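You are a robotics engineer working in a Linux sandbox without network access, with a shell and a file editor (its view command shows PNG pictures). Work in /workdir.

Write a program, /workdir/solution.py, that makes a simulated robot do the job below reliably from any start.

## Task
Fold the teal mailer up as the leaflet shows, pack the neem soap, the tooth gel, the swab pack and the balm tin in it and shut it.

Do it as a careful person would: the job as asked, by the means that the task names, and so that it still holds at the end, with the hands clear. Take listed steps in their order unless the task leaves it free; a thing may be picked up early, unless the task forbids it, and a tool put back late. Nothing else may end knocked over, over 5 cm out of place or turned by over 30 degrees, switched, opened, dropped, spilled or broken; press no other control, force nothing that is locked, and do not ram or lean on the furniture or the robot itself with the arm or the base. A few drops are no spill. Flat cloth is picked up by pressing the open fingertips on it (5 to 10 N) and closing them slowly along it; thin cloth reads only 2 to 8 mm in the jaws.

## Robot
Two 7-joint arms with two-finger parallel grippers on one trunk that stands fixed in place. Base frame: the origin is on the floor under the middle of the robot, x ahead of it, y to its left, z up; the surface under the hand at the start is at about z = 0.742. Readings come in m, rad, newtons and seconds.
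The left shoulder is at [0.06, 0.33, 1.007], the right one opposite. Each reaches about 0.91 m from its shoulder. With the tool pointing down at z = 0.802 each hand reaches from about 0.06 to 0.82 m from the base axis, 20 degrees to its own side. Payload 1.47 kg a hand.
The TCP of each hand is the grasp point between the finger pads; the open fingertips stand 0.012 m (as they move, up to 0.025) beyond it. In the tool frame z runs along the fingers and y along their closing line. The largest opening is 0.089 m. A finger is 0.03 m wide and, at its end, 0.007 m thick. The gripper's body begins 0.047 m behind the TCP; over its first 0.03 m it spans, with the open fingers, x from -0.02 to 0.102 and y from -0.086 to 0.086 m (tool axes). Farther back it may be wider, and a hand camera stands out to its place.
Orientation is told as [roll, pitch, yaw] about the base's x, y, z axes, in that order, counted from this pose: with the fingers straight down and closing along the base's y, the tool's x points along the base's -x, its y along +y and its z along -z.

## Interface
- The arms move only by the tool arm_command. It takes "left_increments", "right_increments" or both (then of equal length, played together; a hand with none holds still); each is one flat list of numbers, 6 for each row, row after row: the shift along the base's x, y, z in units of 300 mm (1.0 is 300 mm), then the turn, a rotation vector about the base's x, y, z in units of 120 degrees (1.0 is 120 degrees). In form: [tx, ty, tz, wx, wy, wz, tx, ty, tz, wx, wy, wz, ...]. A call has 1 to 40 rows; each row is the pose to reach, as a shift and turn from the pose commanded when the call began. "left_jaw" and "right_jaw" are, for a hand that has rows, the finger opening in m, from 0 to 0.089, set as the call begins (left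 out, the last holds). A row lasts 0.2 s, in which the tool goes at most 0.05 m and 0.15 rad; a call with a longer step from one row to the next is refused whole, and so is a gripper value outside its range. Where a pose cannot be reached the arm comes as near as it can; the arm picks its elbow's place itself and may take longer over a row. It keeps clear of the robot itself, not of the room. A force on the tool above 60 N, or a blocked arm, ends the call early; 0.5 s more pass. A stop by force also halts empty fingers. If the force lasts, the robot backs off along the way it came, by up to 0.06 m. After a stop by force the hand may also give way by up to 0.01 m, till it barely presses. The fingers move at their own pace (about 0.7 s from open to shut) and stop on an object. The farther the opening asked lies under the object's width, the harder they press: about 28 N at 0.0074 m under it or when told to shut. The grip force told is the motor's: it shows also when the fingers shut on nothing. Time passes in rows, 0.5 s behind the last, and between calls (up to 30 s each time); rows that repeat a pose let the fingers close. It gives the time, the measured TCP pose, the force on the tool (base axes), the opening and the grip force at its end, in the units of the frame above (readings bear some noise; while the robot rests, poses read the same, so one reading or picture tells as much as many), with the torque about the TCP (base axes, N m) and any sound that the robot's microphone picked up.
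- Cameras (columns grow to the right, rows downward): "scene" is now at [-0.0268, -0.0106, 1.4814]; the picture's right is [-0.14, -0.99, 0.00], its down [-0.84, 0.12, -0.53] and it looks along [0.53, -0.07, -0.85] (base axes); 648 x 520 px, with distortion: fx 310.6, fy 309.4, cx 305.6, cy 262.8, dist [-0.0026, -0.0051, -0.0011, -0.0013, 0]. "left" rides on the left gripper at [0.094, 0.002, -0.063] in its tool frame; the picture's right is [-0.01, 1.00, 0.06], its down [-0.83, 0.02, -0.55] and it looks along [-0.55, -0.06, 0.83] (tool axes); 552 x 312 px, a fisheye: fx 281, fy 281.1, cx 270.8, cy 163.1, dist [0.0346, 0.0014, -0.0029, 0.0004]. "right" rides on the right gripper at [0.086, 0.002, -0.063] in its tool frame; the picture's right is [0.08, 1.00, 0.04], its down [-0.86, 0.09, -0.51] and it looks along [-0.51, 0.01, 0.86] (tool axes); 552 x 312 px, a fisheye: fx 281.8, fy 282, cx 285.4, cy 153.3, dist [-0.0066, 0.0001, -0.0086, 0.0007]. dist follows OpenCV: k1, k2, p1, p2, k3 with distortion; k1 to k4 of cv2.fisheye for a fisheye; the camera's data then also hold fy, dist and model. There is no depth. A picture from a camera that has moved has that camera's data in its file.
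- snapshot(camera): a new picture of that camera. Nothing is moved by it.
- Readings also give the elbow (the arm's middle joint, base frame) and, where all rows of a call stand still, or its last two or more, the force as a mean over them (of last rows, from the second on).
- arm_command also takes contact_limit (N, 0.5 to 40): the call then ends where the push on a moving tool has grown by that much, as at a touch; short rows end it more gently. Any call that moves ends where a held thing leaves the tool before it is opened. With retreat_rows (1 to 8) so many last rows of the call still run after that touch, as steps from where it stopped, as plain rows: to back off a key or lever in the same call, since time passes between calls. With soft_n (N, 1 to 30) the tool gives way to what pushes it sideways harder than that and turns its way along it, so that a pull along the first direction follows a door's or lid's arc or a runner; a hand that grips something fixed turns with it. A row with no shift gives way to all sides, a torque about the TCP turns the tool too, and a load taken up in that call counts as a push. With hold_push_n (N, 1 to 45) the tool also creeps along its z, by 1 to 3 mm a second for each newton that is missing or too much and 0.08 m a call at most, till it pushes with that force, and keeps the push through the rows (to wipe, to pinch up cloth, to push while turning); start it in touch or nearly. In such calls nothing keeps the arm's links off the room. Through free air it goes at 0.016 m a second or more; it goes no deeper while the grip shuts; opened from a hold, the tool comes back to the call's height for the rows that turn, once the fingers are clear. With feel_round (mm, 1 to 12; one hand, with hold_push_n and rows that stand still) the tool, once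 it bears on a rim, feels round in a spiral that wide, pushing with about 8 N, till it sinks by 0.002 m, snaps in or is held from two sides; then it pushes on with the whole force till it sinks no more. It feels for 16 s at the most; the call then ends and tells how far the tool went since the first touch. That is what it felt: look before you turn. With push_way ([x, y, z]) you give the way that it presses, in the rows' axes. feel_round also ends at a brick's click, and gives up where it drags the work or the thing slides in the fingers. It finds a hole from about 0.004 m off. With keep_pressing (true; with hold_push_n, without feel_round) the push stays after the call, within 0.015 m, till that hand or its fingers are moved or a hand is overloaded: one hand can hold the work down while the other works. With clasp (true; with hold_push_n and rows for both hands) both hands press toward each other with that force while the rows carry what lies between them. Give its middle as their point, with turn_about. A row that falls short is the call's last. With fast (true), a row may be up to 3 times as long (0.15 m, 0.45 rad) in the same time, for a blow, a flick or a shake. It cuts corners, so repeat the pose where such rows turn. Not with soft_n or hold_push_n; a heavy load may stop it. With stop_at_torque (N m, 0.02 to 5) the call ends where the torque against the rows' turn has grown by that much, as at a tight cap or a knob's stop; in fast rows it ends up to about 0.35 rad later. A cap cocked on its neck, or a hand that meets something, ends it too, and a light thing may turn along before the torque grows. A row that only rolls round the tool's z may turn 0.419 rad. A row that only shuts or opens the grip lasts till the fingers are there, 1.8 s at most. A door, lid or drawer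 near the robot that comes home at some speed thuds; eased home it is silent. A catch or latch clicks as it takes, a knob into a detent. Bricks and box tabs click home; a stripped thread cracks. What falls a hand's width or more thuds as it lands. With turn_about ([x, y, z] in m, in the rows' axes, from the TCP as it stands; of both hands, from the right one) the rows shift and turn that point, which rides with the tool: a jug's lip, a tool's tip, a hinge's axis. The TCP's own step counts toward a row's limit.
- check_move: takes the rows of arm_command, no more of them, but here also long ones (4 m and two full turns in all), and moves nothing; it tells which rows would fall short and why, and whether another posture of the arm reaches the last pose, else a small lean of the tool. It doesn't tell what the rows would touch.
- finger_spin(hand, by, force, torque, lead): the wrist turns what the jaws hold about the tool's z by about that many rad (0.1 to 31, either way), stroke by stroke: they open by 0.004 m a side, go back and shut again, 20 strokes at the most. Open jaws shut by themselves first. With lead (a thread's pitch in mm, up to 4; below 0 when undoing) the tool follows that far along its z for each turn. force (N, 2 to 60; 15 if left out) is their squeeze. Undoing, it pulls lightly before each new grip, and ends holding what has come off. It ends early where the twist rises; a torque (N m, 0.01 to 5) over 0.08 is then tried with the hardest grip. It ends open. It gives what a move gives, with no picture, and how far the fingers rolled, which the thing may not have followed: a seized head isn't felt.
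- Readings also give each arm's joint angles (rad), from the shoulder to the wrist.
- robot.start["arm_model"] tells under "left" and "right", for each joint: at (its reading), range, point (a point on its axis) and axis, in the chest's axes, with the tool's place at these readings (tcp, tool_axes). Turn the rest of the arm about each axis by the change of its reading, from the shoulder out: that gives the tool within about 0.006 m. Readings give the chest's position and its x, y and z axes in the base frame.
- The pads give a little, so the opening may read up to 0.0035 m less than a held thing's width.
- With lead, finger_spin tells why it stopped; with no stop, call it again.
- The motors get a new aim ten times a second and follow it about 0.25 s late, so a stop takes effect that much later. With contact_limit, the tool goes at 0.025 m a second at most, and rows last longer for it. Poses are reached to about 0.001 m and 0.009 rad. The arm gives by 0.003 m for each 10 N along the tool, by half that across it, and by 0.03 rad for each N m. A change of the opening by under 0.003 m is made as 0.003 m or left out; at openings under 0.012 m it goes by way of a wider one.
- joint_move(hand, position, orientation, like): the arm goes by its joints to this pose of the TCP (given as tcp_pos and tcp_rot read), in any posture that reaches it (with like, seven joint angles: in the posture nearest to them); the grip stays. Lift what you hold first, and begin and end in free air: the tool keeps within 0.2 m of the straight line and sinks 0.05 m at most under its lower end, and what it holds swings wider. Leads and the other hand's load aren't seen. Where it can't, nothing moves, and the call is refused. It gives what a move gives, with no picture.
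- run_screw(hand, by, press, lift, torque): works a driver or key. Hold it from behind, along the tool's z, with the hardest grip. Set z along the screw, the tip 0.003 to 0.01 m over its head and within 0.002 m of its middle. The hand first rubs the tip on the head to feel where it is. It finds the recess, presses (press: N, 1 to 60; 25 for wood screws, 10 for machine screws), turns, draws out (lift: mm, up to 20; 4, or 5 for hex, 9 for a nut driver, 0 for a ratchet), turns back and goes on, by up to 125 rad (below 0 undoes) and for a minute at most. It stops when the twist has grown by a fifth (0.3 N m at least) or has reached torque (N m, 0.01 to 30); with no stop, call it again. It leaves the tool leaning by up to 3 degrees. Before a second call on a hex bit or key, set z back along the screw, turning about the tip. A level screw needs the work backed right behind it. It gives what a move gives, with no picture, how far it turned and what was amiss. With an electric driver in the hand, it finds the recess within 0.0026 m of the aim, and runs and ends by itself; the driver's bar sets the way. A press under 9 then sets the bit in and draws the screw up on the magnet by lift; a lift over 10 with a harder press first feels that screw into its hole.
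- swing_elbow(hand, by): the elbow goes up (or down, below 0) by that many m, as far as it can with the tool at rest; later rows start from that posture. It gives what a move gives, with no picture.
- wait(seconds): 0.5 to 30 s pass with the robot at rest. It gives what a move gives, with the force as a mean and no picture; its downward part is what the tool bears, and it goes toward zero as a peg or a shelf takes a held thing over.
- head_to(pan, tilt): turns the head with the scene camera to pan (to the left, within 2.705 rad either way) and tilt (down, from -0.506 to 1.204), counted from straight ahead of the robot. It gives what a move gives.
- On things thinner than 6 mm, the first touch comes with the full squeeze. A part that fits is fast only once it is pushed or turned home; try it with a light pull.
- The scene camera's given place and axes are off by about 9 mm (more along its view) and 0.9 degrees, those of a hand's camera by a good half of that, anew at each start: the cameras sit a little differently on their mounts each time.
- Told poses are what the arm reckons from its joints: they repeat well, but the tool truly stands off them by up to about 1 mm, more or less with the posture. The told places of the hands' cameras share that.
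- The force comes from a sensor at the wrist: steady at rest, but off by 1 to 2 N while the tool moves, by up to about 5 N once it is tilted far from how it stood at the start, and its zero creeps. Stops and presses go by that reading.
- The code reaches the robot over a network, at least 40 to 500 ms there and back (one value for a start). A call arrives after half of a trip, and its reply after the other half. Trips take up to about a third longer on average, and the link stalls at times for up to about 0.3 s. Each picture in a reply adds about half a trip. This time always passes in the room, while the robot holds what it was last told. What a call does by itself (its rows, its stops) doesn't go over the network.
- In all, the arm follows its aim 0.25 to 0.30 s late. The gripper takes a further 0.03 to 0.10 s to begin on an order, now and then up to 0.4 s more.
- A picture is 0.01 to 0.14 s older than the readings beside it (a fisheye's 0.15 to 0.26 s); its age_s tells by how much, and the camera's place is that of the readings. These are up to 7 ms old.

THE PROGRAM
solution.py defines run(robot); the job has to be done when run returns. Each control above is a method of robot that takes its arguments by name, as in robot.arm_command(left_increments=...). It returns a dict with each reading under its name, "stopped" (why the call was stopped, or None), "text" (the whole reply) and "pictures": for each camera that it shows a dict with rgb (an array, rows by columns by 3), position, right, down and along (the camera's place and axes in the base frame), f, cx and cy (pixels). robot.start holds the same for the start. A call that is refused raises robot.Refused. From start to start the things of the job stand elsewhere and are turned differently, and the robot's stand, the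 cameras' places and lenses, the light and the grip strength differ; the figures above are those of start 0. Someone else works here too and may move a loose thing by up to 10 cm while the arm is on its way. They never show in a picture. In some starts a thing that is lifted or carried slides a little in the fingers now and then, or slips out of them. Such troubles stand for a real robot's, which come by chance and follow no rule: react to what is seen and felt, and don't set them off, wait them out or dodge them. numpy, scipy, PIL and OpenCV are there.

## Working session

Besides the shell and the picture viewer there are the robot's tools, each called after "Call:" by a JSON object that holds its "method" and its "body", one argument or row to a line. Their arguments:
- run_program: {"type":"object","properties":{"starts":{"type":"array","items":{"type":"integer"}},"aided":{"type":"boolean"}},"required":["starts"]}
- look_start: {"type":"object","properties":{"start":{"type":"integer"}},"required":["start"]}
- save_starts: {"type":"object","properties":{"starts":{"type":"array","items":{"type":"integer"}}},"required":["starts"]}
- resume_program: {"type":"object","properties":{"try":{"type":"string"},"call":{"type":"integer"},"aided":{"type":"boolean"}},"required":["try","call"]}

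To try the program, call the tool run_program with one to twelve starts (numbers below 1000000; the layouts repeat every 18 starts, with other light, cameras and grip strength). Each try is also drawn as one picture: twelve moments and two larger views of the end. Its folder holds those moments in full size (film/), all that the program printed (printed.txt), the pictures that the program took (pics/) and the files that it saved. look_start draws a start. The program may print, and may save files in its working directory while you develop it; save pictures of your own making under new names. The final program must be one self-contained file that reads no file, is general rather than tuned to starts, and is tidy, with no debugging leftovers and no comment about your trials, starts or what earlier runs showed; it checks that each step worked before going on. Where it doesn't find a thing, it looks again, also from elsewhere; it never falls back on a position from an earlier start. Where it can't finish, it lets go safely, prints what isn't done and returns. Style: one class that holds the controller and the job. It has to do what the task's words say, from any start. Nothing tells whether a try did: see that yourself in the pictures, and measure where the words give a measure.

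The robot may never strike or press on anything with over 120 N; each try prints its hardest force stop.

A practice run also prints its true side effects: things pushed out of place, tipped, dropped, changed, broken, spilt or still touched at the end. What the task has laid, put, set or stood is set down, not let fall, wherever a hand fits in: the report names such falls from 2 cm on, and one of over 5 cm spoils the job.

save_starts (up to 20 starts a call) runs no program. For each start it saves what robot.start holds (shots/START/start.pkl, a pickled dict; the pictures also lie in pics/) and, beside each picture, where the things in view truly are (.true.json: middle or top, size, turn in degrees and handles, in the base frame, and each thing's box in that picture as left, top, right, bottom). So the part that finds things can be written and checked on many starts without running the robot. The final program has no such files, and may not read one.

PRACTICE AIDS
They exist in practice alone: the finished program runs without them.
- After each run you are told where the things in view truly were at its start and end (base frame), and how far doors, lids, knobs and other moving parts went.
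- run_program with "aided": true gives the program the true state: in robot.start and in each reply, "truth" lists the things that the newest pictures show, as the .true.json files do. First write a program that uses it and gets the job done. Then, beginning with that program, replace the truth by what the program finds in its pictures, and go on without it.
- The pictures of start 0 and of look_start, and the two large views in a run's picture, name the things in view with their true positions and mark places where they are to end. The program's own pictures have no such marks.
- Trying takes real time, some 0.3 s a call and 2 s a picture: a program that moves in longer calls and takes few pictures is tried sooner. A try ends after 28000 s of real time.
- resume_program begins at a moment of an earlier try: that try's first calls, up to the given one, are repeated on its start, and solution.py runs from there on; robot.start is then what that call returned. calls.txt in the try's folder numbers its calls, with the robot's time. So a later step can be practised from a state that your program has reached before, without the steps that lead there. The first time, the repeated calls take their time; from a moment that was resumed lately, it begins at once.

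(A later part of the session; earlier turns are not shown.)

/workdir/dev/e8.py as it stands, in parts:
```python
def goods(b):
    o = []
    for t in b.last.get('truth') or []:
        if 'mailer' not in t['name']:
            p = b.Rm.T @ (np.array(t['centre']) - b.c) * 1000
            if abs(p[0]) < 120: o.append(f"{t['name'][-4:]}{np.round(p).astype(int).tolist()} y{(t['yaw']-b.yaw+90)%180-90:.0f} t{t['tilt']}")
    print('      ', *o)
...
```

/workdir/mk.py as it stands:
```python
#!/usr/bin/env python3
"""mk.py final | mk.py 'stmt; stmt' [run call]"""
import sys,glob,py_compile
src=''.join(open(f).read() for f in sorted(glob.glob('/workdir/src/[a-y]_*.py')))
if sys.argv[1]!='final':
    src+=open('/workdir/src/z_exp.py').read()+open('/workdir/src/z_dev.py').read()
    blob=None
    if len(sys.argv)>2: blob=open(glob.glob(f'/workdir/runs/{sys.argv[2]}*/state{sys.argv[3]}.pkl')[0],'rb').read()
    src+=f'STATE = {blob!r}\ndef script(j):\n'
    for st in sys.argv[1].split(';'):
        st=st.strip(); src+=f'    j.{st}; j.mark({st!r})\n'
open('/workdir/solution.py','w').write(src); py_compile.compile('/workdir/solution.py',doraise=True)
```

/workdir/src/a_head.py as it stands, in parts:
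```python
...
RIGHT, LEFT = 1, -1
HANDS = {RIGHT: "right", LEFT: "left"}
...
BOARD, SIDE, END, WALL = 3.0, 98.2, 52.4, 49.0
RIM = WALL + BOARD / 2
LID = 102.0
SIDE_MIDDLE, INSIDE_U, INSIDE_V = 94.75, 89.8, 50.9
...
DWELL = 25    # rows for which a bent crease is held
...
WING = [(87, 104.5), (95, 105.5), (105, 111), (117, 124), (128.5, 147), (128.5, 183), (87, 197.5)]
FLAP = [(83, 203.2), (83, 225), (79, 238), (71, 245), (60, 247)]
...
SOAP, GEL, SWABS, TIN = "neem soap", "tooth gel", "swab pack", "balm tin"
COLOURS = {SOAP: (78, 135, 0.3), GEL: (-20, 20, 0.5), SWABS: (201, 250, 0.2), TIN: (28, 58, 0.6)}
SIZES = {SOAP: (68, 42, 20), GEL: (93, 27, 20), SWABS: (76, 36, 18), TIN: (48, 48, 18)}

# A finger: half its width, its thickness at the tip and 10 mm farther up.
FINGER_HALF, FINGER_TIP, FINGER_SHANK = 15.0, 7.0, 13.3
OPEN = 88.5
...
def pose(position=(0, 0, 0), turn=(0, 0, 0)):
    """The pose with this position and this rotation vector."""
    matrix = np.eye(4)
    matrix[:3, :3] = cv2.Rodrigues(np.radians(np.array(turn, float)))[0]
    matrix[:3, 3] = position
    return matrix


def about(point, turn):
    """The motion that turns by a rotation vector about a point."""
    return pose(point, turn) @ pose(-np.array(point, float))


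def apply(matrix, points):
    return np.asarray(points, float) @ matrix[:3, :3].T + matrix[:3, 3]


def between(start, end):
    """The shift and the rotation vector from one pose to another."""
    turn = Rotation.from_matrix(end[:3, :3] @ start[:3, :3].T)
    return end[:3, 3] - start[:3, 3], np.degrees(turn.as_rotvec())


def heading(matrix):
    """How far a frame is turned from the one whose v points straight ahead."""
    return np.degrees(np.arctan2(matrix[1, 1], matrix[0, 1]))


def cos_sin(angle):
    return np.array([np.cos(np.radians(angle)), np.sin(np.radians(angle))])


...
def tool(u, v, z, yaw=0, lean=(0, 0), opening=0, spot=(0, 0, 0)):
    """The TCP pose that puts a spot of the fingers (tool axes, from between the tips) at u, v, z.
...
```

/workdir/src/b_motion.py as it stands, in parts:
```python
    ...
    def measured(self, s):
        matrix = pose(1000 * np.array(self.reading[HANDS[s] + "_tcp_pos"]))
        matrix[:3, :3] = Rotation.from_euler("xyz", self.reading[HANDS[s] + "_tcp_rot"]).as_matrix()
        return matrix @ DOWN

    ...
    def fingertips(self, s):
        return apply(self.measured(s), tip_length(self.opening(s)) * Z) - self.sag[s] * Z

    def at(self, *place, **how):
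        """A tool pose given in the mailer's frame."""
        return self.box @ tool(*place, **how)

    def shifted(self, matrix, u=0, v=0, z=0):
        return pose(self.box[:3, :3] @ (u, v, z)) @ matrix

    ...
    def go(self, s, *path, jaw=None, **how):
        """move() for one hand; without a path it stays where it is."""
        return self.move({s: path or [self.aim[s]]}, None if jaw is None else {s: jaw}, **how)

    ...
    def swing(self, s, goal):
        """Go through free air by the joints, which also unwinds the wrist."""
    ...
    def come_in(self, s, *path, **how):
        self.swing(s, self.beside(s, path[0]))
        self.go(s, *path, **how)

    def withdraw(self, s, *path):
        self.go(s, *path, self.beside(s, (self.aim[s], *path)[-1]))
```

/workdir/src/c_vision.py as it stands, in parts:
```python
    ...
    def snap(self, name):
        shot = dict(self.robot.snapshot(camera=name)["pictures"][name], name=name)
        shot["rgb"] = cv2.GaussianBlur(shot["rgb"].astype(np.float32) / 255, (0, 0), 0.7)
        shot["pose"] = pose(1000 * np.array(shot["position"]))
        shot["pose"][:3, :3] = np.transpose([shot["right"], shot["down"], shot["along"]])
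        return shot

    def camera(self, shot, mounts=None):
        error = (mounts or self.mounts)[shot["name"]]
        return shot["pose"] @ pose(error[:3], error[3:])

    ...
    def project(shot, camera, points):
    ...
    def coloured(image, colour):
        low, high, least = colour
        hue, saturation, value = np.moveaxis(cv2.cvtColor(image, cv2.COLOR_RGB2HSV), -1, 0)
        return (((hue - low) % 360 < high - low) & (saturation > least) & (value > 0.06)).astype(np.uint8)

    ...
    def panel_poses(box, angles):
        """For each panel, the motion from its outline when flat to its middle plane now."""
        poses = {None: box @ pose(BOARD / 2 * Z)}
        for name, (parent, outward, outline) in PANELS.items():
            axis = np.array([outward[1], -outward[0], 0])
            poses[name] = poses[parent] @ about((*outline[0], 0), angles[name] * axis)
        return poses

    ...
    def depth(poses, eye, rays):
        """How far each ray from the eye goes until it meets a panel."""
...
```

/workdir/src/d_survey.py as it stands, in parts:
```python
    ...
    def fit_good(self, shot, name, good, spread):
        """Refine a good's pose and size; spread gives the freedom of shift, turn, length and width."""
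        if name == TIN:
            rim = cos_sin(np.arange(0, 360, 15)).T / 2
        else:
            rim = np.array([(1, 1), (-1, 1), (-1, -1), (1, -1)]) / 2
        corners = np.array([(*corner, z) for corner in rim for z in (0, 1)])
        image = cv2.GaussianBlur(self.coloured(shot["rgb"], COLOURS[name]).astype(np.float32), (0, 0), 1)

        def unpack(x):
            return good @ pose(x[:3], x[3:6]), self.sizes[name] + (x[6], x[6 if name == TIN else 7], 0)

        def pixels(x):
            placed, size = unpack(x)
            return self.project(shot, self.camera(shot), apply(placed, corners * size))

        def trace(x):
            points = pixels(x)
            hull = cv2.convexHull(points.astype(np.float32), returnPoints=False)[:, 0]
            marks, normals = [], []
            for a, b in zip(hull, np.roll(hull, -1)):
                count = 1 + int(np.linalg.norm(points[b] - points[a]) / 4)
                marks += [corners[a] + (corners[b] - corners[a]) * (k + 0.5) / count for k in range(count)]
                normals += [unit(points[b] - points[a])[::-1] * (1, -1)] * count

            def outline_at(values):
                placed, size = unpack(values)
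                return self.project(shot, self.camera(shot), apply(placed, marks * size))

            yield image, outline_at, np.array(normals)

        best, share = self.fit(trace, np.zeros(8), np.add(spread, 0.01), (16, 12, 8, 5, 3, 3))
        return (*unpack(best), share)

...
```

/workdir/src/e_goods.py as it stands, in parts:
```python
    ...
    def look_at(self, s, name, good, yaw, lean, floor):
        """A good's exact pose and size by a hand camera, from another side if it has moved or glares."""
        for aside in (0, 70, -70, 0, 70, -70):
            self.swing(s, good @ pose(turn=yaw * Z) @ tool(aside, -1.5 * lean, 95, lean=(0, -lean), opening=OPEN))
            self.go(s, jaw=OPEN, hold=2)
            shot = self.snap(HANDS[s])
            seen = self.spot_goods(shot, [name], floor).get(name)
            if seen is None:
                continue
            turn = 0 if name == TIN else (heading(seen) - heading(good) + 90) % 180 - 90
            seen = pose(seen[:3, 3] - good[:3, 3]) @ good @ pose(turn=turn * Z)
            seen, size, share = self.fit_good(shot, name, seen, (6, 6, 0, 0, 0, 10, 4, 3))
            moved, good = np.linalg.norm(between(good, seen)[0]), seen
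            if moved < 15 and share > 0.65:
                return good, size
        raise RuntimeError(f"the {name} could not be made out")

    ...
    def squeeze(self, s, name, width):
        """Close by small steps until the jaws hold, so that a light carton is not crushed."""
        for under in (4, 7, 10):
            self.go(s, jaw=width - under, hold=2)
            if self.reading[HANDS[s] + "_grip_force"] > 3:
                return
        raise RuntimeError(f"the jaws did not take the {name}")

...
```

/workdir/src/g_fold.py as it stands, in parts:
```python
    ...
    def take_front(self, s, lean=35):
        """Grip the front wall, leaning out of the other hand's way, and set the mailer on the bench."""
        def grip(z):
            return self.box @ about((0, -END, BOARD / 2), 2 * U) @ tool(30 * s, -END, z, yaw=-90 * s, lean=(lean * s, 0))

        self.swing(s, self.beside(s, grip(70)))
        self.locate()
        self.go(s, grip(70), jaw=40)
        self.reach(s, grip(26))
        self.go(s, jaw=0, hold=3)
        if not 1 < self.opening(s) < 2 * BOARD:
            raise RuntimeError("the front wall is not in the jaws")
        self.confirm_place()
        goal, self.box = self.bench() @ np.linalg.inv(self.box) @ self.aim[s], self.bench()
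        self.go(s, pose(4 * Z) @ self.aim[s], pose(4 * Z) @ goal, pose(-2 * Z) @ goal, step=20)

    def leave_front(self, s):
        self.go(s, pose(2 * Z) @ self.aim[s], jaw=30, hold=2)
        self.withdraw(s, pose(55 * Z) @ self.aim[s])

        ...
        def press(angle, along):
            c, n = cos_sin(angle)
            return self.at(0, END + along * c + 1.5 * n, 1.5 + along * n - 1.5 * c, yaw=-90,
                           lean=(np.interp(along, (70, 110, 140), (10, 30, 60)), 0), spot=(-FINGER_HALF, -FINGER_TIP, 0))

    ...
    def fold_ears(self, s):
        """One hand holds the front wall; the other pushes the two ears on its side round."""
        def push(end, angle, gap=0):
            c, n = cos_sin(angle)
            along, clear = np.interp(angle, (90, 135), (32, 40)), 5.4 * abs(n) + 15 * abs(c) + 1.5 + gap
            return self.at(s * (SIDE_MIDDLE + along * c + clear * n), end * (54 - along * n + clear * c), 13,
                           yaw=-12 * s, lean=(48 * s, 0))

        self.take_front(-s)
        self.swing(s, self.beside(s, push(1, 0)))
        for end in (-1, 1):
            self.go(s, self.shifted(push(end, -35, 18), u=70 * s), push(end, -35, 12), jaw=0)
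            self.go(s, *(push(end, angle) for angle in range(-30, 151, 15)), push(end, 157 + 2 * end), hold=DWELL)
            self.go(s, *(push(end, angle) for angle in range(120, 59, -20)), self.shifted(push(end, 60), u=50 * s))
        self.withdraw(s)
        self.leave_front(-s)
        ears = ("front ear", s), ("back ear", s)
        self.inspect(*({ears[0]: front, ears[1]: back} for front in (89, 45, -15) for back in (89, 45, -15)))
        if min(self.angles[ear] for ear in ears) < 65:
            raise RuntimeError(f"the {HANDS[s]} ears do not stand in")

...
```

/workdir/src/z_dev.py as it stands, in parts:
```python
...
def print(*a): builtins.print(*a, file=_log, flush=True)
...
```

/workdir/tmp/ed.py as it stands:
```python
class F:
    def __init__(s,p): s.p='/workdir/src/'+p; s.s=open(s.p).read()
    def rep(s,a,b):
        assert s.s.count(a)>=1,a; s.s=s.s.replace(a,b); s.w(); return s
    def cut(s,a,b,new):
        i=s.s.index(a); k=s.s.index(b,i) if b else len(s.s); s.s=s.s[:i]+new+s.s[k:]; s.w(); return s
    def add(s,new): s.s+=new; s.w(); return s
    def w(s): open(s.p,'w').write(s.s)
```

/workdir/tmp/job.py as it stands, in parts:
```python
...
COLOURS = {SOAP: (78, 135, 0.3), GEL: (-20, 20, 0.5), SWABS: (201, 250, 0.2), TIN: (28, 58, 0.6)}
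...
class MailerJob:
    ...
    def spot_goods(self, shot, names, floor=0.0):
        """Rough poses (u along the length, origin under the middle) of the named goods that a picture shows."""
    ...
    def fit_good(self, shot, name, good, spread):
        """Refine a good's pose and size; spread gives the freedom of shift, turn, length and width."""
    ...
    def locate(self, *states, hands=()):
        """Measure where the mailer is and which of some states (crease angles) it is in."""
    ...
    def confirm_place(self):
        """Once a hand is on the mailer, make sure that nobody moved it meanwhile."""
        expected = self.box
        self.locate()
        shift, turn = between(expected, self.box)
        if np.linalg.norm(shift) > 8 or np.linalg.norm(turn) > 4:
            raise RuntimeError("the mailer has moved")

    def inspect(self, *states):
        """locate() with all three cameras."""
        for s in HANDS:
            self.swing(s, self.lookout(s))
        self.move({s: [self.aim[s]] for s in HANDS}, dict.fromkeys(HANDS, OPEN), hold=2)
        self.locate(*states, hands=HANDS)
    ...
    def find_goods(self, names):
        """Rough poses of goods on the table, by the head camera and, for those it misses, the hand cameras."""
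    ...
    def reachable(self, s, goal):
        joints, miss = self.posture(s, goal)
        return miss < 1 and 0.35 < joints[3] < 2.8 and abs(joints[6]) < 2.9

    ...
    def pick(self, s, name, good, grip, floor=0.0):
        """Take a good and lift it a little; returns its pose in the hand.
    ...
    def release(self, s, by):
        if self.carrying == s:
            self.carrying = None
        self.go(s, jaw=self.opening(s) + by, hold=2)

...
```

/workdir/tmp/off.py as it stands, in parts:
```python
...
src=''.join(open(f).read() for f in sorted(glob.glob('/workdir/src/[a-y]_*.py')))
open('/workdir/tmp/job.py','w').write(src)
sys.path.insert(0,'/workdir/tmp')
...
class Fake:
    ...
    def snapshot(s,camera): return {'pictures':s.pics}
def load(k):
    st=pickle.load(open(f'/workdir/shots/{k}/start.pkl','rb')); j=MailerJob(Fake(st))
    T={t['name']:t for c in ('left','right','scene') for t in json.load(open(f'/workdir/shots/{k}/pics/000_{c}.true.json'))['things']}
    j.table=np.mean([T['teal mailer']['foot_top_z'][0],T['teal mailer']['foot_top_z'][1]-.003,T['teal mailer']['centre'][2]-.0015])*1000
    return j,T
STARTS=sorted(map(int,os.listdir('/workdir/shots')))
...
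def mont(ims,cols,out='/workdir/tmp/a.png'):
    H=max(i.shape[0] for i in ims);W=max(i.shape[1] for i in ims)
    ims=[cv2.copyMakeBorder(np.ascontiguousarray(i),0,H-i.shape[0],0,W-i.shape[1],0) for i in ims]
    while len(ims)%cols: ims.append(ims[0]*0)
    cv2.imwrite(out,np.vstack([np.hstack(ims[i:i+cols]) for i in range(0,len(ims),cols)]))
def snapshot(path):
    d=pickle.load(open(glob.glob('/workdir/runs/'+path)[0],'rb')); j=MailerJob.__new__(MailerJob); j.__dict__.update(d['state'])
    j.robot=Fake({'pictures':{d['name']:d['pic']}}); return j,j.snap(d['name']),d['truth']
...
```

```bash
cd /workdir && cat > tmp/p1.py <<'E'
import sys; sys.path.insert(0,'/workdir/tmp')
from ed import F
F('g_fold.py').rep('for front in (89, 45, -15) for back in (89, 45, -15)','for front in (89, -15) for back in (89, -15)').rep('''        def grip(z):
            return self.box @ about((0, -END, BOARD / 2), 2 * U) @ tool(30 * s, -END, z, yaw=-90 * s, lean=(lean * s, 0))

''','''        def grip(z):
            return self.box @ about((0, -END, BOARD / 2), tilt * U) @ tool(30 * s, -END, z, yaw=-90 * s, lean=(lean * s, 0))

        # A loose wall is held just short of upright; a locked one is held high, clear of the goods.
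        tilt, height = (2, 26) if self.angles["front"] != 90 else (0, 36)
''').rep('self.reach(s, grip(26))','self.reach(s, grip(height))').add('''        self.angles.update(dict.fromkeys(["front", "back", ("front ear", s), ("back ear", s)], 90))
''')
F('a_head.py').rep('''# A finger:''','''# How each is gripped for packing: lean and shift toward the robot, away from the lid, and depth.
GRIPS = {SWABS: (17, 7, 10), SOAP: (15, 12, 8), TIN: (0, 0, 11), GEL: (0, 0, 11)}

# A finger:''').rep('TIN: (48, 48, 18)}\n\n','TIN: (48, 48, 18)}\n')
E
python3 tmp/p1.py; cat > src/h_pack.py <<'E'

    # ------------------------------------------------------------------ packing

    def berth(self, name):
        """Where a good's middle is to lie, and the last bit of its way there, which ends at the walls."""
        length, width, _ = self.sizes[name]
        side = INSIDE_U - FINGER_SHANK - length / 2
        return np.array({SWABS: [(side + 2, INSIDE_V + 1 - width / 2, BOARD), (8, 9, 0)],
                         SOAP: [(-side - 1, INSIDE_V + 1 - width / 2, BOARD), (-8, 9, 0)],
                         TIN: [(side - 3, 2 - self.sizes[SWABS][1] / 2, BOARD), (4, 0, 0)],
                         GEL: [(length / 2 - 80, FINGER_SHANK - INSIDE_V + width / 2, BOARD), (0, -5, 0)]}[name])

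    def check_hold(self, s, name, held):
        """Make sure that the good has neither dropped nor slid in the fingers."""
        expected = self.measured(s) @ held
        seen, _, share = self.fit_good(self.snap(HANDS[s]), name, expected, (3, 3, 3, 5, 5, 2, 0, 0))
        shift, turn = between(expected, seen)
        print("  hold", shift, turn, share)
        if self.reading[HANDS[s] + "_grip_force"] < 2 or share < 0.3 or np.linalg.norm(shift) > 7 or np.linalg.norm(turn) > 15:
            raise RuntimeError(f"the {name} has slipped")

    def stow(self, name, good):
        """Carry a good from the table to its berth; returns the hand, which ends above the mailer."""
        s = LEFT if good[1, 3] > self.box[1, 3] else RIGHT
        yaw, lean = -90 * s * (name == GEL), GRIPS[name][0]
        ways = [good @ pose(turn=turn * Z) for turn in range(0, 360, 30 if name == TIN else 180)]
        ways = [way for way in ways if self.reachable(s, way @ pose(turn=yaw * Z) @ tool(0, 0, 50, lean=(0, -lean)))]
        if not ways:
            raise RuntimeError(f"the {name} is out of reach")
        good = min(ways, key=lambda way: abs((heading(way) + yaw + 115 * s + 180) % 360 - 180))
        held = self.pick(s, name, good, (yaw, *GRIPS[name]))
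        place, last_bit = self.berth(name)

        def bearing(position, turn=0):
            return self.box @ pose(position, turn * Z) @ np.linalg.inv(held)

        way_back = [self.aim[s]]
        try:
            self.go(s, bearing((230 * s, -20, 30), -45 * s * (name != GEL)), step=25, hold=2)
            self.locate()
            self.check_hold(s, name, held)
            way_back[:0] = bearing(place - last_bit + 62 * Z), pose(35 * Z) @ self.aim[s]
            self.go(s, *way_back[1::-1], step=20)
            self.reach(s, bearing(place - last_bit + 25 * Z))
            self.go(s, bearing(place + 25 * Z), step=4, hold=1)
            self.go(s, bearing(place), step=2.5, touch=3)
        except RuntimeError:
            self.go(s, *way_back, step=20)
            raise
        # The finger at the wall stays where it is while the other one opens.
        by, self.carrying = 7 if name in (SWABS, GEL) else 5, None
        inward = V if name == GEL else -np.sign(place[0]) * U
        self.go(s, self.shifted(self.aim[s], *inward * by / 2), jaw=self.opening(s) + by, hold=3)
        self.go(s, self.shifted(self.aim[s], z=20), self.shifted(self.aim[s], *inward * 4 + 75 * Z), step=12)
        return s

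    def spread(self, s):
        """Push the swabs toward their side wall by opening the jaws between them and the other wall."""
        def between_them(u, z):
            return self.at(u + FINGER_SHANK - INSIDE_U + opening / 2, 25, z, lean=(0, -17), opening=opening)

        length = self.sizes[SWABS][0]
        opening = 82 - length + INSIDE_U - 2 * FINGER_SHANK
        self.go(s, between_them(-4, 80), jaw=opening - 22, hold=1)
        self.reach(s, between_them(-4, 11))
        self.go(s, between_them(0, 9), jaw=opening - 8, hold=2)
        self.go(s, jaw=opening, hold=3)
        self.go(s, jaw=opening - 10, hold=2)
        self.go(s, between_them(0, 85), step=20)

    def contents(self, s):
        """Look into the mailer from above and name the goods that lie in it."""
        self.go(s, self.at(34 * s, -35, 130, yaw=-45 * s), jaw=0)
        self.go(s, self.at(34 * s, -25, 130, yaw=-90 * s, lean=(15 * s, 0)), hold=3)
        shot, inside = self.snap(HANDS[s]), []
        for name, good in self.spot_goods(shot, SIZES, BOARD).items():
            good, size, _ = self.fit_good(shot, name, good, (6, 6, 0, 0, 0, 10, 0, 0))
            local = np.linalg.inv(self.box) @ good
            reach = abs(local[:2, 3]) + (size[:2] if name == TIN else abs(local[:2, :3]) @ size) / 2
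            print("  content", name, reach)
            if np.all(reach < (INSIDE_U + 6, INSIDE_V + 6)):
                inside.append(name)
        self.withdraw(s)
        return inside

    def pack(self, name):
        good = self.find_goods([name])[name]
        self.locate()
        s = self.stow(name, good)
        if name == SWABS:
            self.spread(s)
        if name not in self.contents(s):
            raise RuntimeError(f"the {name} is not in the mailer")
E
cat > src/i_shut.py <<'E'

    # ------------------------------------------------------------------ the lid

    def fold_flap(self):
        """The right hand takes the tuck flap from the side and rolls it forward."""
        def grip(angle, u=68):
            return self.box @ about(crease, angle * U) @ tool(u, crease[1], crease[2] + 34, yaw=90, lean=(89, 0))

        self.inspect({"flap": 2, "lid": 2}, {"flap": 45, "lid": 2}, {"flap": 80, "lid": 2})
        crease, start = apply(self.panel_poses(np.eye(4), self.angles)["flap"], (0, FLAP[0][1], 0)), int(self.angles["flap"])
        self.take_front(LEFT)
        self.go(RIGHT, pose(70 * Z) @ self.aim[RIGHT], jaw=40)
        self.swing(RIGHT, grip(start, 230))
        self.go(RIGHT, grip(start, 110))
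        self.reach(RIGHT, grip(start))
        self.go(RIGHT, jaw=0, hold=3)
        if not 1 < self.opening(RIGHT) < 2 * BOARD:
            raise RuntimeError("the tuck flap is not in the jaws")
        self.go(RIGHT, *map(grip, range(start, 143, 5)), hold=DWELL)
        self.go(RIGHT, *map(grip, range(135, 80, -5)))
        self.go(RIGHT, jaw=30, hold=2)
        self.go(RIGHT, grip(85, 230))
        self.leave_front(LEFT)
        self.inspect({"flap": 80, "lid": 2}, {"flap": 2, "lid": 2})
        if self.angles["flap"] < 60:
            raise RuntimeError("the tuck flap does not stay folded")

    def fold_wing(self, s):
        """Push a wing round with one finger, then pinch it against the lid."""
        def fingers(u, ahead, opening=40):
            return self.at(s * u, END - ahead + opening / 2, 104, yaw=-90 * s, lean=(89 * s, 0), opening=opening)

        def arc(angle):
            c, n = cos_sin(angle)
            return fingers(WING[0][0] + 34 * c + 1.5 * n, 34 * n - 1.5 * c - FINGER_TIP)

        self.take_front(-s)
        self.come_in(s, fingers(160, -30), fingers(121, -25), jaw=40)
        self.go(s, *map(arc, range(10, 91, 10)), step=10, hold=1)
        self.go(s, fingers(70, 29), fingers(46, 29), step=5, hold=1)
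        self.go(s, fingers(46, 20.5, 22), jaw=22, hold=DWELL)
        self.go(s, fingers(46, 58, 62), jaw=62, step=5, hold=2)
        self.withdraw(s, fingers(135, 58, 62))
        self.leave_front(-s)
        self.inspect({("wing", s): 89}, {("wing", s): 45}, {("wing", s): 2})
        if self.angles["wing", s] < 75:
            raise RuntimeError(f"the {HANDS[s]} wing does not stay folded")

    def lower_lid(self):
        """Break the lid's crease, pressing on its top edge so that the mailer is not shoved."""
        def on_edge(angle, radius=LID - 1.5):
            c, n = cos_sin(angle)
            return self.at(0, END - 2.5 - radius * n, RIM + radius * c, opening=40)

        self.go(RIGHT, pose(100 * Z) @ self.aim[RIGHT], jaw=40)
        self.swing(RIGHT, self.shifted(on_edge(0), u=150, z=70))
        self.locate()
        self.go(RIGHT, on_edge(0, 170), on_edge(0, 125))
        self.go(RIGHT, on_edge(0), step=5, hold=1)
        self.go(RIGHT, *map(on_edge, range(5, 61, 5)), hold=DWELL)
        self.go(RIGHT, *map(on_edge, range(50, 19, -10)), on_edge(20, 150), self.shifted(on_edge(20, 150), u=200))

    def tuck_lid(self):
        """With the left hand behind the mailer, pinch the flap in, steer it behind the front wall and press."""
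        def backstop(u, gap, z):
            return self.at(u, END + gap, z, yaw=180, lean=(0, 30), opening=60, spot=-FINGER_HALF * U)

        def pinch(angle, opening=44, along=57, lean=45):
            return (self.box @ about((0, END, RIM), angle * U)
                    @ tool(0, END + 1.5, RIM + along, yaw=-90, lean=(0, lean), opening=opening, spot=22 * V))

        self.come_in(LEFT, backstop(-160, 30, 60), backstop(0, 25, 40), jaw=60, step=25)
        self.go(LEFT, backstop(0, -1, 38), step=8, hold=1)
        self.swing(RIGHT, self.shifted(pinch(45, OPEN), u=200, z=75))
        self.confirm_place()
        self.go(RIGHT, self.shifted(pinch(45, OPEN), z=75), jaw=OPEN)
        self.go(RIGHT, pinch(45, OPEN), step=15, hold=1)
        self.go(RIGHT, pinch(48), jaw=44, step=7, hold=4)
        for angle in (55, 60, 65, 70):
            self.go(RIGHT, pinch(angle), step=4, hold=1)
        self.go(RIGHT, pinch(72, lean=58), pinch(75, lean=75), step=6)
        self.go(RIGHT, pinch(80, along=75, lean=80), pinch(90, along=82, lean=90), step=4, hold=1)
        self.go(RIGHT, pose(-7 * Z) @ self.aim[RIGHT], step=3, hold=DWELL)
        self.withdraw(RIGHT, pose(90 * Z) @ self.aim[RIGHT])
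        self.withdraw(LEFT, backstop(0, 25, 45), backstop(-160, 30, 60))

    def shut_lid(self):
        states = [{"lid": 2}, {"lid": 40}, {"lid": 72}, {"lid": 89}]
        if self.angles["lid"] < 25:
            self.lower_lid()
            self.inspect(*states)
        if self.angles["lid"] < 25:
            raise RuntimeError("the lid did not come down")
        self.tuck_lid()
        self.inspect(*states)
        if self.angles["lid"] < 86:
            raise RuntimeError("the lid does not stay shut")
E
python3 - <<'E'
import sys; sys.path.insert(0,'/workdir/tmp')
from off import *
print(tool(0,0,0,yaw=-90,spot=22*V)[:3], tool(0,0,0,yaw=180,spot=-15*U)[:3,3])
E
```

```text
[[ -1.     0.     0.    -0.  ]
 [  0.     1.     0.   -22.  ]
 [ -0.     0.    -1.    24.36]] [ 0.   15.   24.36]
```

```bash
cd /workdir && tail -2 runs/053_start14/calls.txt | cut -c1-100; cat > tmp/p1.py <<'E'
import sys; sys.path.insert(0,'/workdir/tmp')
from ed import F
F('i_shut.py').rep('pinch(45, OPEN)','pinch(start, OPEN)').rep('pinch(48)','pinch(start + 3)').rep('(55, 60, 65, 70)','np.linspace(start + 3, 70, 5)[1:]').rep('''        self.come_in(LEFT, backstop''','''        start = self.angles["lid"] + 10
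        self.come_in(LEFT, backstop''')
E
python3 tmp/p1.py; cat > src/z_exp.py <<'E'
class Exp:
    def locked(self):
        for k in self.angles:
            if k in ('front', 'back') or k[0] in ('front ear', 'back ear', 'outer', 'top', 'inner'): self.angles[k] = 90
E
./mk.py 'locked(); pack(SWABS); pack(SOAP); pack(TIN); pack(GEL); fold_flap(); fold_wing(1); fold_wing(-1); shut_lid()' 053_start14 309
```

```text
308 598.0 s snapshot
309 598.2 s snapshot
```

Call:
{"method": "resume_program", "body": {
  "try": "053_start14",
  "call": 309,
  "aided": true
}}

```text
start 14: the program ran to its end; ended at 635 s after 22 calls; force stops 0; side effects: parcel left roll is still touched; picture: runs/054_start14/film.png
truly, at the start (base frame, m): teal mailer middle [0.453, -0.065, 0.732], turned -63.0 degrees; neem soap middle [0.355, -0.4, 0.741], turned -89.0 degrees; teal mailer inside top [0.457, -0.063, 0.734], turned -63.0 degrees; tooth gel middle [0.536, 0.314, 0.741], turned -144.0 degrees; swab pack middle [0.545, -0.289, 0.74], turned 166.0 degrees; balm tin middle [0.349, 0.164, 0.739], turned 13.0 degrees; teal mailer left back ear middle [0.468, 0.074, 0.732], turned to 0.0 degrees (shut 90.0, open 0.0); teal mailer right front ear middle [0.439, -0.204, 0.732], turned to -0.0 degrees (shut 90.0, open 0.0); teal mailer left inner wall middle [0.373, 0.094, 0.732], turned to 0.0 degrees (shut 90.0, open 0.0); teal mailer left wall top middle [0.385, 0.07, 0.732], turned to 0.0 degrees (shut 90.0, open 0.0); teal mailer left outer wall middle [0.398, 0.045, 0.732], turned to -0.0 degrees (shut 90.0, open 0.0); teal mailer left lid wing middle [0.543, 0.098, 0.732], turned to 0.0 degrees (shut 90.0, open 0.0); teal mailer right outer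 wall middle [0.509, -0.175, 0.732], turned to -0.0 degrees (shut 90.0, open 0.0); teal mailer right wall top middle [0.521, -0.199, 0.732], turned to 0.0 degrees (shut 90.0, open 0.0); teal mailer front wall middle [0.385, -0.099, 0.732], turned to -0.0 degrees (shut 90.0, open 0.0); teal mailer right inner wall middle [0.533, -0.224, 0.732], turned to 0.0 degrees (shut 90.0, open 0.0)
truly, at the end (base frame, m): teal mailer middle [0.449, -0.004, 0.732], turned -90.0 degrees; neem soap middle [0.412, -0.412, 0.741], turned -90.0 degrees; teal mailer inside top [0.453, -0.004, 0.734], turned -90.0 degrees; tooth gel middle [0.534, 0.332, 0.741], turned -144.0 degrees; swab pack middle [0.482, -0.041, 0.743], turned -90.0 degrees; balm tin middle [0.424, 0.338, 0.739], turned 13.0 degrees; teal mailer left inner wall middle [0.449, 0.087, 0.757], turned to 86.6 degrees (shut 90.0, open 0.0); teal mailer left wall top middle [0.449, 0.091, 0.781], turned to 92.5 degrees (shut 90.0, open 0.0); teal mailer left outer wall middle [0.449, 0.094, 0.757], turned to 89.4 degrees (shut 90.0, open 0.0); teal mailer left front ear middle [0.419, 0.091, 0.756], turned to 89.4 degrees (shut 90.0, open 0.0); teal mailer back wall middle [0.502, -0.005, 0.757], turned to 89.3 degrees (shut 90.0, open 0.0); teal mailer front wall middle [0.396, -0.004, 0.756], turned to 89.1 degrees (shut 90.0, open 0.0); teal mailer lid middle [0.502, -0.005, 0.832], turned to 0.6 degrees (shut 90.0, open 0.0); teal mailer left lid wing middle [0.503, 0.1, 0.833], turned to 0.3 degrees (shut 90.0, open 0.0); teal mailer right inner wall middle [0.449, -0.096, 0.757], turned to 86.8 degrees (shut 90.0, open 0.0); teal mailer right back ear middle [0.479, -0.1, 0.756], turned to 89.4 degrees (shut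 90.0, open 0.0)
truly, parts that move: teal mailer left back ear turns from 90 (shut) to 0 (open) degrees: 0 at the start, 0 to 92.2 on the way, 89.4 at the end; teal mailer right front ear turns from 90 (shut) to 0 (open) degrees: -0 at the start, -0 to 90.2 on the way, 89.4 at the end; teal mailer left inner wall turns from 90 (shut) to 0 (open) degrees: 0 at the start, 0 to 108.4 on the way, 86.6 at the end; teal mailer left wall top turns from 90 (shut) to 0 (open) degrees: 0 at the start, 0 to 98.6 on the way, 92.5 at the end; teal mailer left outer wall turns from 90 (shut) to 0 (open) degrees: -0 at the start, -0 to 90.6 on the way, 89.4 at the end; teal mailer left lid wing turns from 90 (shut) to 0 (open) degrees: 0 at the start, 0 to 0.3 on the way, 0.3 at the end; teal mailer right outer wall turns from 90 (shut) to 0 (open) degrees: -0 at the start, -0 to 90.6 on the way, 89.4 at the end; teal mailer right wall top turns from 90 (shut) to 0 (open) degrees: 0 at the start, 0 to 92.5 on the way, 92.4 at the end
```

```bash
cd /workdir; ./la | cut -c1-190 | tail -n 70
```

```text
runs/054_start14
## locked() call 309 t=598
310 find_goods R[398,-104,248]w89g0 BW=89 FW=89 Lbe=89 Lfe=89 Liw=87 Low=89 Lwt=92
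311 find_goods L[-400,-100,248]w89g0 Rfe=89 Riw=87 Row=89 Rwt=92
  locate 313 [443.1  -0] 0.2 79/80 err [1.1 0] 0.2 [90] 
314 look_at R[319,64,95]F[0,-1,0]w89g0 Rbe=89
315 look_at R[319,64,95]F[0,-1,0]w89g0 
  good 316 swab pack err [ 1.5  0.7 -0] 0.2 t0 size err [-0.7 -8.7 -1. ] share 0.75
317 pick R[331,62,39]F[0,-1,0]w89g0 
318 pick R[331,62,13]F[0,-1,0]w89g0 
319 squeeze R[333,62,8]F[0,-1,1]w73g15 
320 pick R[333,62,38]F[0,-1,0]w73g16 
321 stow R[224,-25,38]w73g15 
  locate 322 [443.1  -0] 0.1 83/83 err [1.1 0] 0.1 [90] 
  good 323 swab pack err [0.8 0.1 0] -0.0 t0 size err [-0.7 -8.7 -1. ] share 0.78
  hold [ 2.2 -0.6 -0] [1.5 1.5 0] 0.7837837837837838
324 stow R[33,23,73]w73g15 swab[34,32,74]y-0t0 
325 stow R[33,22,36]w73g16 swab[33,32,37]y-0t0 
326 stow R[41,31,36]w73g16 M[2,7,1]y-0t0 swab[42,40,37]y-0t0 
327 stow R[40,31,12]F[-1,0,2]w73g15 M[2,7,1]y-0t0 swab[41,40,13]y-0t0 
328 stow R[38,30,13]w80g0 M[5,7,1]y-0t0 swab[41,40,12]y-0t0 
329 stow R[34,30,88]w80g0 M[5,7,1]y-0t0 swab[41,40,12]y-0t0 
330 spread R[-44,26,75]w50g0 M[5,7,1]y-0t0 swab[41,40,12]y-0t0 
331 spread R[-45,26,11]F[1,0,1]w50g0 M[4,6,1]y-0t0 swab[41,39,12]y-0t0  stopped in row 14 (right hand): the force on the tool changed by as much as was asked; the commanded pose now 
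FAILED the right hand met something on its way ['  File "solution.py", line 1149, in pack', '    ~~~~~~~~~~~^^^', '    self.reach(s, between_them(-4, 11))', '  File "solution.py", line 212, 
## end call 331 t=635
```

```bash
cd /workdir && cat > tmp/t1.py <<'E'
import sys; sys.path.insert(0,'/workdir/tmp')
from off import *
ims=[]
for f in ('054_start14/s316*','054_start14/s323*'):
    j,shot,T=snapshot(f)
    im=(shot['rgb']*255).astype(np.uint8)[...,::-1]
    m=j.coloured(shot['rgb'],COLOURS[SWABS]); ims+=[im,np.dstack([m*255]*3)]
mont(ims,2)
E
python3 tmp/t1.py
```

```text
(no output)
```

View /workdir/tmp/a.png

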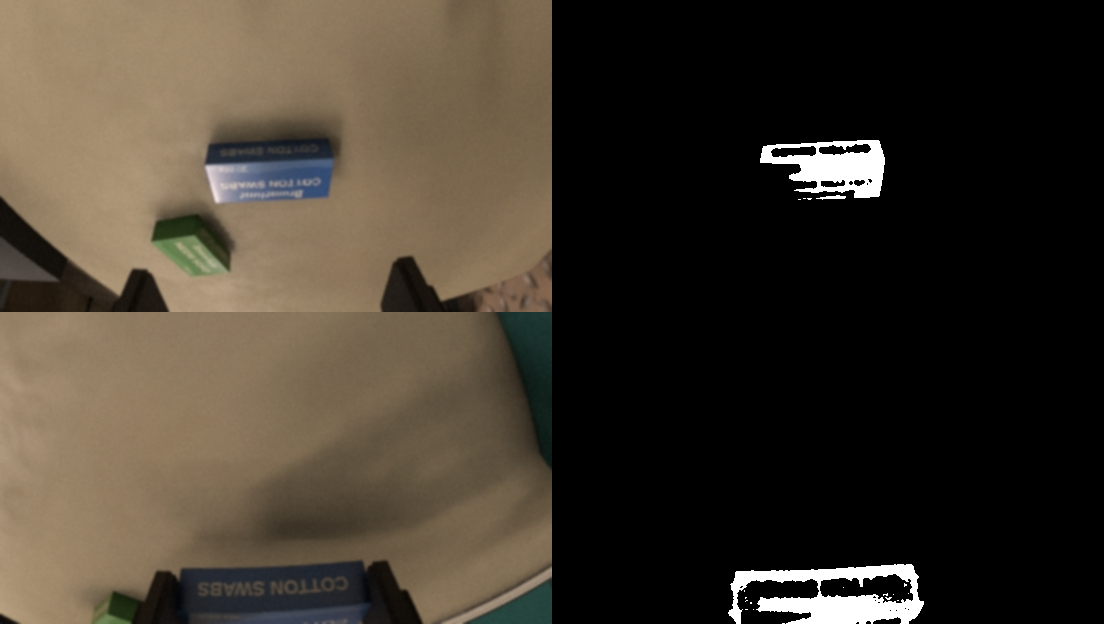

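```bash
cd /workdir && cat > tmp/p1.py <<'E'
import sys; sys.path.insert(0,'/workdir/tmp')
from ed import F
F('d_survey.py').rep('''        image = cv2.GaussianBlur(self.coloured(shot["rgb"], COLOURS[name]).astype(np.float32), (0, 0), 1)
''','').rep('self.sizes[name] + (x[6], x[6 if name == TIN else 7], 0)','self.sizes[name] * (1 + x[6] / 100 * (U + V))').rep('shift, turn, length and width."""','shift, turn and scale (percent)."""').rep('''        def trace(x):
            points = pixels(x)''','''        # Print and glare leave holes in the colour, so its convex hull is what the outline is fitted to.
        near, image = np.zeros((2, *shot["rgb"].shape[:2]), np.uint8)
        cv2.fillConvexPoly(near, cv2.convexHull(pixels(np.zeros(7)).astype(np.int32)), 1)
        near = cv2.dilate(near, np.ones((41, 41))) * self.coloured(shot["rgb"], COLOURS[name])
        blob = cv2.findNonZero(cv2.morphologyEx(near, cv2.MORPH_OPEN, np.ones((3, 3))))
        if blob is not None:
            cv2.fillConvexPoly(image, cv2.convexHull(blob), 1)
        image = cv2.GaussianBlur(image.astype(np.float32), (0, 0), 1)

        def trace(x):
            points = pixels(x)''').rep('np.zeros(8), np.add','np.zeros(7), np.add')
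F('e_goods.py').rep('(6, 6, 0, 0, 0, 10, 4, 3)','(6, 6, 0, 0, 0, 10, 5)').rep('(4, 7, 10)','(2.5, 5.5, 8.5)')
F('h_pack.py').rep('5, 5, 2, 0, 0)','5, 5, 2, 0)').rep('10, 0, 0)','10, 0)')
E
python3 tmp/p1.py; cat > tmp/t1.py <<'E'
import sys; sys.path.insert(0,'/workdir/tmp')
from off import *
R=[]
for k in STARTS:
    j,T=load(k)
    for s in HANDS:
        c=np.linalg.inv(j.measured(s))@j.snap(HANDS[s])['pose']; R.append([*c[:3,3],np.degrees(np.arctan2(-c[0,2],c[2,2])),np.degrees(c[1,2])])
print(np.min(R,0),np.median(R,0),np.max(R,0))
for f in sorted(glob.glob('/workdir/runs/05[014]*/s*[tg][th].pkl')+glob.glob('/workdir/runs/05[014]*/s*left.pkl')+glob.glob('/workdir/runs/05[014]*/s*right.pkl')):
    j,shot,T=snapshot(f[14:])
    if j.edge is None: continue
    j.sizes={n:np.array(s,float) for n,s in SIZES.items()}
    for name,g in j.spot_goods(shot,SIZES).items():
        p=j.project(shot,j.camera(shot),g[:3,3])
        t=[t for t in T if t['name']==name]
        if abs(p[0]-276)<90 and 70<p[1]<240 and t:
            t=t[0]; g,size,sh=j.fit_good(shot,name,g,(6,6,0,0,0,10,5))
            print(f[14:-4],name[:5],apply(g,size*Z/2)-np.array(t['centre'])*1000,f"{(heading(g)-t['yaw'])%180-90:.1f}",size-np.array(t['size'])*1000,round(sh,2))
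E
python3 tmp/t1.py
```

```text
[ 84.2   -6.4  -65.49  26.24  -3.97] [ 89.9   -0.9  -61.41  30.43  -0.16] [ 97.2    6.43 -58.1   36.14   3.86]
050_start0/s041_right swab  [ 2.21 -2.49  0.99] 0.6 [0.39 0.76 1.  ] 0.78
050_start0/s055_left balm  [ 1.6   0.85 -0.01] 10.9 [-1.71 -1.71 -1.  ] 0.92
050_start0/s069_left tooth [-0.45  2.11 -0.01] 0.9 [ 3.93  0.4  -1.  ] 0.86
050_start14/s041_right neem  [ 1.34 -3.24 -0.06] -0.8 [ 0.43  0.26 -1.  ] 1.0
050_start14/s055_left balm  [-0.75  0.2   0.94] 76.6 [-1.27 -1.27  0.  ] 0.88
051_start0/s040_right swab  [ 2.3  -2.26  1.04] 0.6 [0.33 0.74 1.  ] 0.8
051_start0/s054_left balm  [1.41 0.99 0.04] 9.8 [-1.78 -1.78 -1.  ] 0.92
051_start0/s068_left tooth [-1.09  2.63  0.04] 0.8 [ 4.55  0.58 -1.  ] 0.86
051_start14/s041_right neem  [ 1.4  -3.08 -0.06] -1.1 [ 0.39  0.24 -1.  ] 0.98
051_start14/s055_left balm  [-0.68  0.67  0.94] 76.3 [-1.49 -1.49  0.  ] 0.82
051_start14/s086_left tooth [ 1.81  2.07 -0.06] -0.2 [ 5.42  1.28 -1.  ] 0.86
054_start14/s316_right swab  [ 0.59 -3.03 -0.06] 0.1 [-0.56 -0.21 -1.  ] 0.73
```

```bash
cd /workdir && cat > tmp/p1.py <<'E'
import sys; sys.path.insert(0,'/workdir/tmp')
from ed import F
F('h_pack.py').rep('INSIDE_V + 1 - width / 2, BOARD), (8, 9, 0)','INSIDE_V + 3 - width / 2, BOARD), (8, 11, 0)').rep('INSIDE_V + 1 - width / 2, BOARD), (-8, 9, 0)','INSIDE_V + 3 - width / 2, BOARD), (-8, 11, 0)').cut('        # The finger at the wall stays','        return s\n','''        self.release(s, 5)
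        self.go(s, pose(75 * Z) @ self.aim[s], step=12)
''').cut('        length = self.sizes[SWABS][0]','        self.go(s, between_them(0, 9)','''        # The finger that let the swabs go has shown where their wall is.
        wall = apply(np.linalg.inv(self.box), self.fingertips(s))[0] + self.opening(s) / 2 + FINGER_SHANK
        self.box = self.shifted(self.box, u=wall - INSIDE_U, v=3)
        opening = 82 - self.sizes[SWABS][0] + INSIDE_U - 2 * FINGER_SHANK
        self.go(s, between_them(-3, 80), jaw=opening - 26, hold=1)
        self.reach(s, between_them(-3, 11))
''').rep('self.at(34 * s, -35, 130, yaw=-45 * s)','self.at(10 * s, -20, 190)').rep('self.at(34 * s, -25, 130,','self.at(10 * s, -10, 190,')
E
python3 tmp/p1.py; ./mk.py 'locked(); pack(SWABS); pack(SOAP); pack(TIN); pack(GEL); fold_flap(); fold_wing(1); fold_wing(-1); shut_lid()' 053_start14 309
```

```text
(no output)
```

Call:
{"method": "resume_program", "body": {
  "try": "053_start14",
  "call": 309,
  "aided": true
}}

```text
start 14: the program ran to its end; ended at 929 s after 191 calls; force stops 0; side effects: none; picture: runs/055_start14/film.png
truly, at the start (base frame, m): teal mailer middle [0.453, -0.065, 0.732], turned -63.0 degrees; neem soap middle [0.355, -0.4, 0.741], turned -89.0 degrees; teal mailer inside top [0.457, -0.063, 0.734], turned -63.0 degrees; tooth gel middle [0.536, 0.314, 0.741], turned -144.0 degrees; swab pack middle [0.545, -0.289, 0.74], turned 166.0 degrees; balm tin middle [0.349, 0.164, 0.739], turned 13.0 degrees; teal mailer left back ear middle [0.468, 0.074, 0.732], turned to 0.0 degrees (shut 90.0, open 0.0); teal mailer right front ear middle [0.439, -0.204, 0.732], turned to -0.0 degrees (shut 90.0, open 0.0); teal mailer left inner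 wall middle [0.373, 0.094, 0.732], turned to 0.0 degrees (shut 90.0, open 0.0); teal mailer left wall top middle [0.385, 0.07, 0.732], turned to 0.0 degrees (shut 90.0, open 0.0); teal mailer left outer wall middle [0.398, 0.045, 0.732], turned to -0.0 degrees (shut 90.0, open 0.0); teal mailer left lid wing middle [0.543, 0.098, 0.732], turned to 0.0 degrees (shut 90.0, open 0.0); teal mailer right outer wall middle [0.509, -0.175, 0.732], turned to -0.0 degrees (shut 90.0, open 0.0); teal mailer right wall top middle [0.521, -0.199, 0.732], turned to 0.0 degrees (shut 90.0, open 0.0); teal mailer front wall middle [0.385, -0.099, 0.732], turned to -0.0 degrees (shut 90.0, open 0.0); teal mailer right inner wall middle [0.533, -0.224, 0.732], turned to 0.0 degrees (shut 90.0, open 0.0)
truly, at the end (base frame, m): teal mailer middle [0.439, -0.001, 0.732], turned -90.0 degrees; neem soap middle [0.468, 0.04, 0.744], turned 90.0 degrees; teal mailer inside top [0.443, -0.001, 0.734], turned -90.0 degrees; tooth gel middle [0.417, 0.031, 0.744], turned -90.0 degrees; swab pack middle [0.471, -0.052, 0.743], turned -89.0 degrees; balm tin middle [0.425, -0.052, 0.742], turned -91.0 degrees; teal mailer right lid wing middle [0.458, -0.094, 0.826], turned to 70.5 degrees (shut 90.0, open 0.0); teal mailer left lid wing middle [0.457, 0.089, 0.825], turned to 79.3 degrees (shut 90.0, open 0.0); teal mailer left wall top middle [0.438, 0.094, 0.781], turned to 92.1 degrees (shut 90.0, open 0.0); teal mailer right wall top middle [0.439, -0.096, 0.781], turned to 95.1 degrees (shut 90.0, open 0.0); teal mailer left outer wall middle [0.438, 0.097, 0.757], turned to 89.4 degrees (shut 90.0, open 0.0); teal mailer right outer wall middle [0.439, -0.1, 0.757], turned to 89.5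 degrees (shut 90.0, open 0.0); teal mailer left inner wall middle [0.438, 0.09, 0.757], turned to 87.1 degrees (shut 90.0, open 0.0); teal mailer right inner wall middle [0.439, -0.093, 0.756], turned to 85.3 degrees (shut 90.0, open 0.0); teal mailer left front ear middle [0.408, 0.094, 0.755], turned to 89.4 degrees (shut 90.0, open 0.0); teal mailer right front ear middle [0.409, -0.096, 0.755], turned to 89.4 degrees (shut 90.0, open 0.0)
truly, parts that move: teal mailer left back ear turns from 90 (shut) to 0 (open) degrees: 0 at the start, 0 to 89.5 on the way, 89.4 at the end; teal mailer right front ear turns from 90 (shut) to 0 (open) degrees: -0 at the start, -0 to 89.4 on the way, 89.4 at the end; teal mailer left inner wall turns from 90 (shut) to 0 (open) degrees: 0 at the start, 0 to 87.1 on the way, 87.1 at the end; teal mailer left wall top turns from 90 (shut) to 0 (open) degrees: 0 at the start, 0 to 92.5 on the way, 92.1 at the end; teal mailer left outer wall turns from 90 (shut) to 0 (open) degrees: -0 at the start, -0 to 89.4 on the way, 89.4 at the end; teal mailer left lid wing turns from 90 (shut) to 0 (open) degrees: 0 at the start, 0 to 140.3 on the way, 79.3 at the end; teal mailer right outer wall turns from 90 (shut) to 0 (open) degrees: -0 at the start, -0 to 89.5 on the way, 89.5 at the end; teal mailer right wall top turns from 90 (shut) to 0 (open) degrees: 0 at the start, 0 to 96.8 on the way, 95.1 at the end
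```

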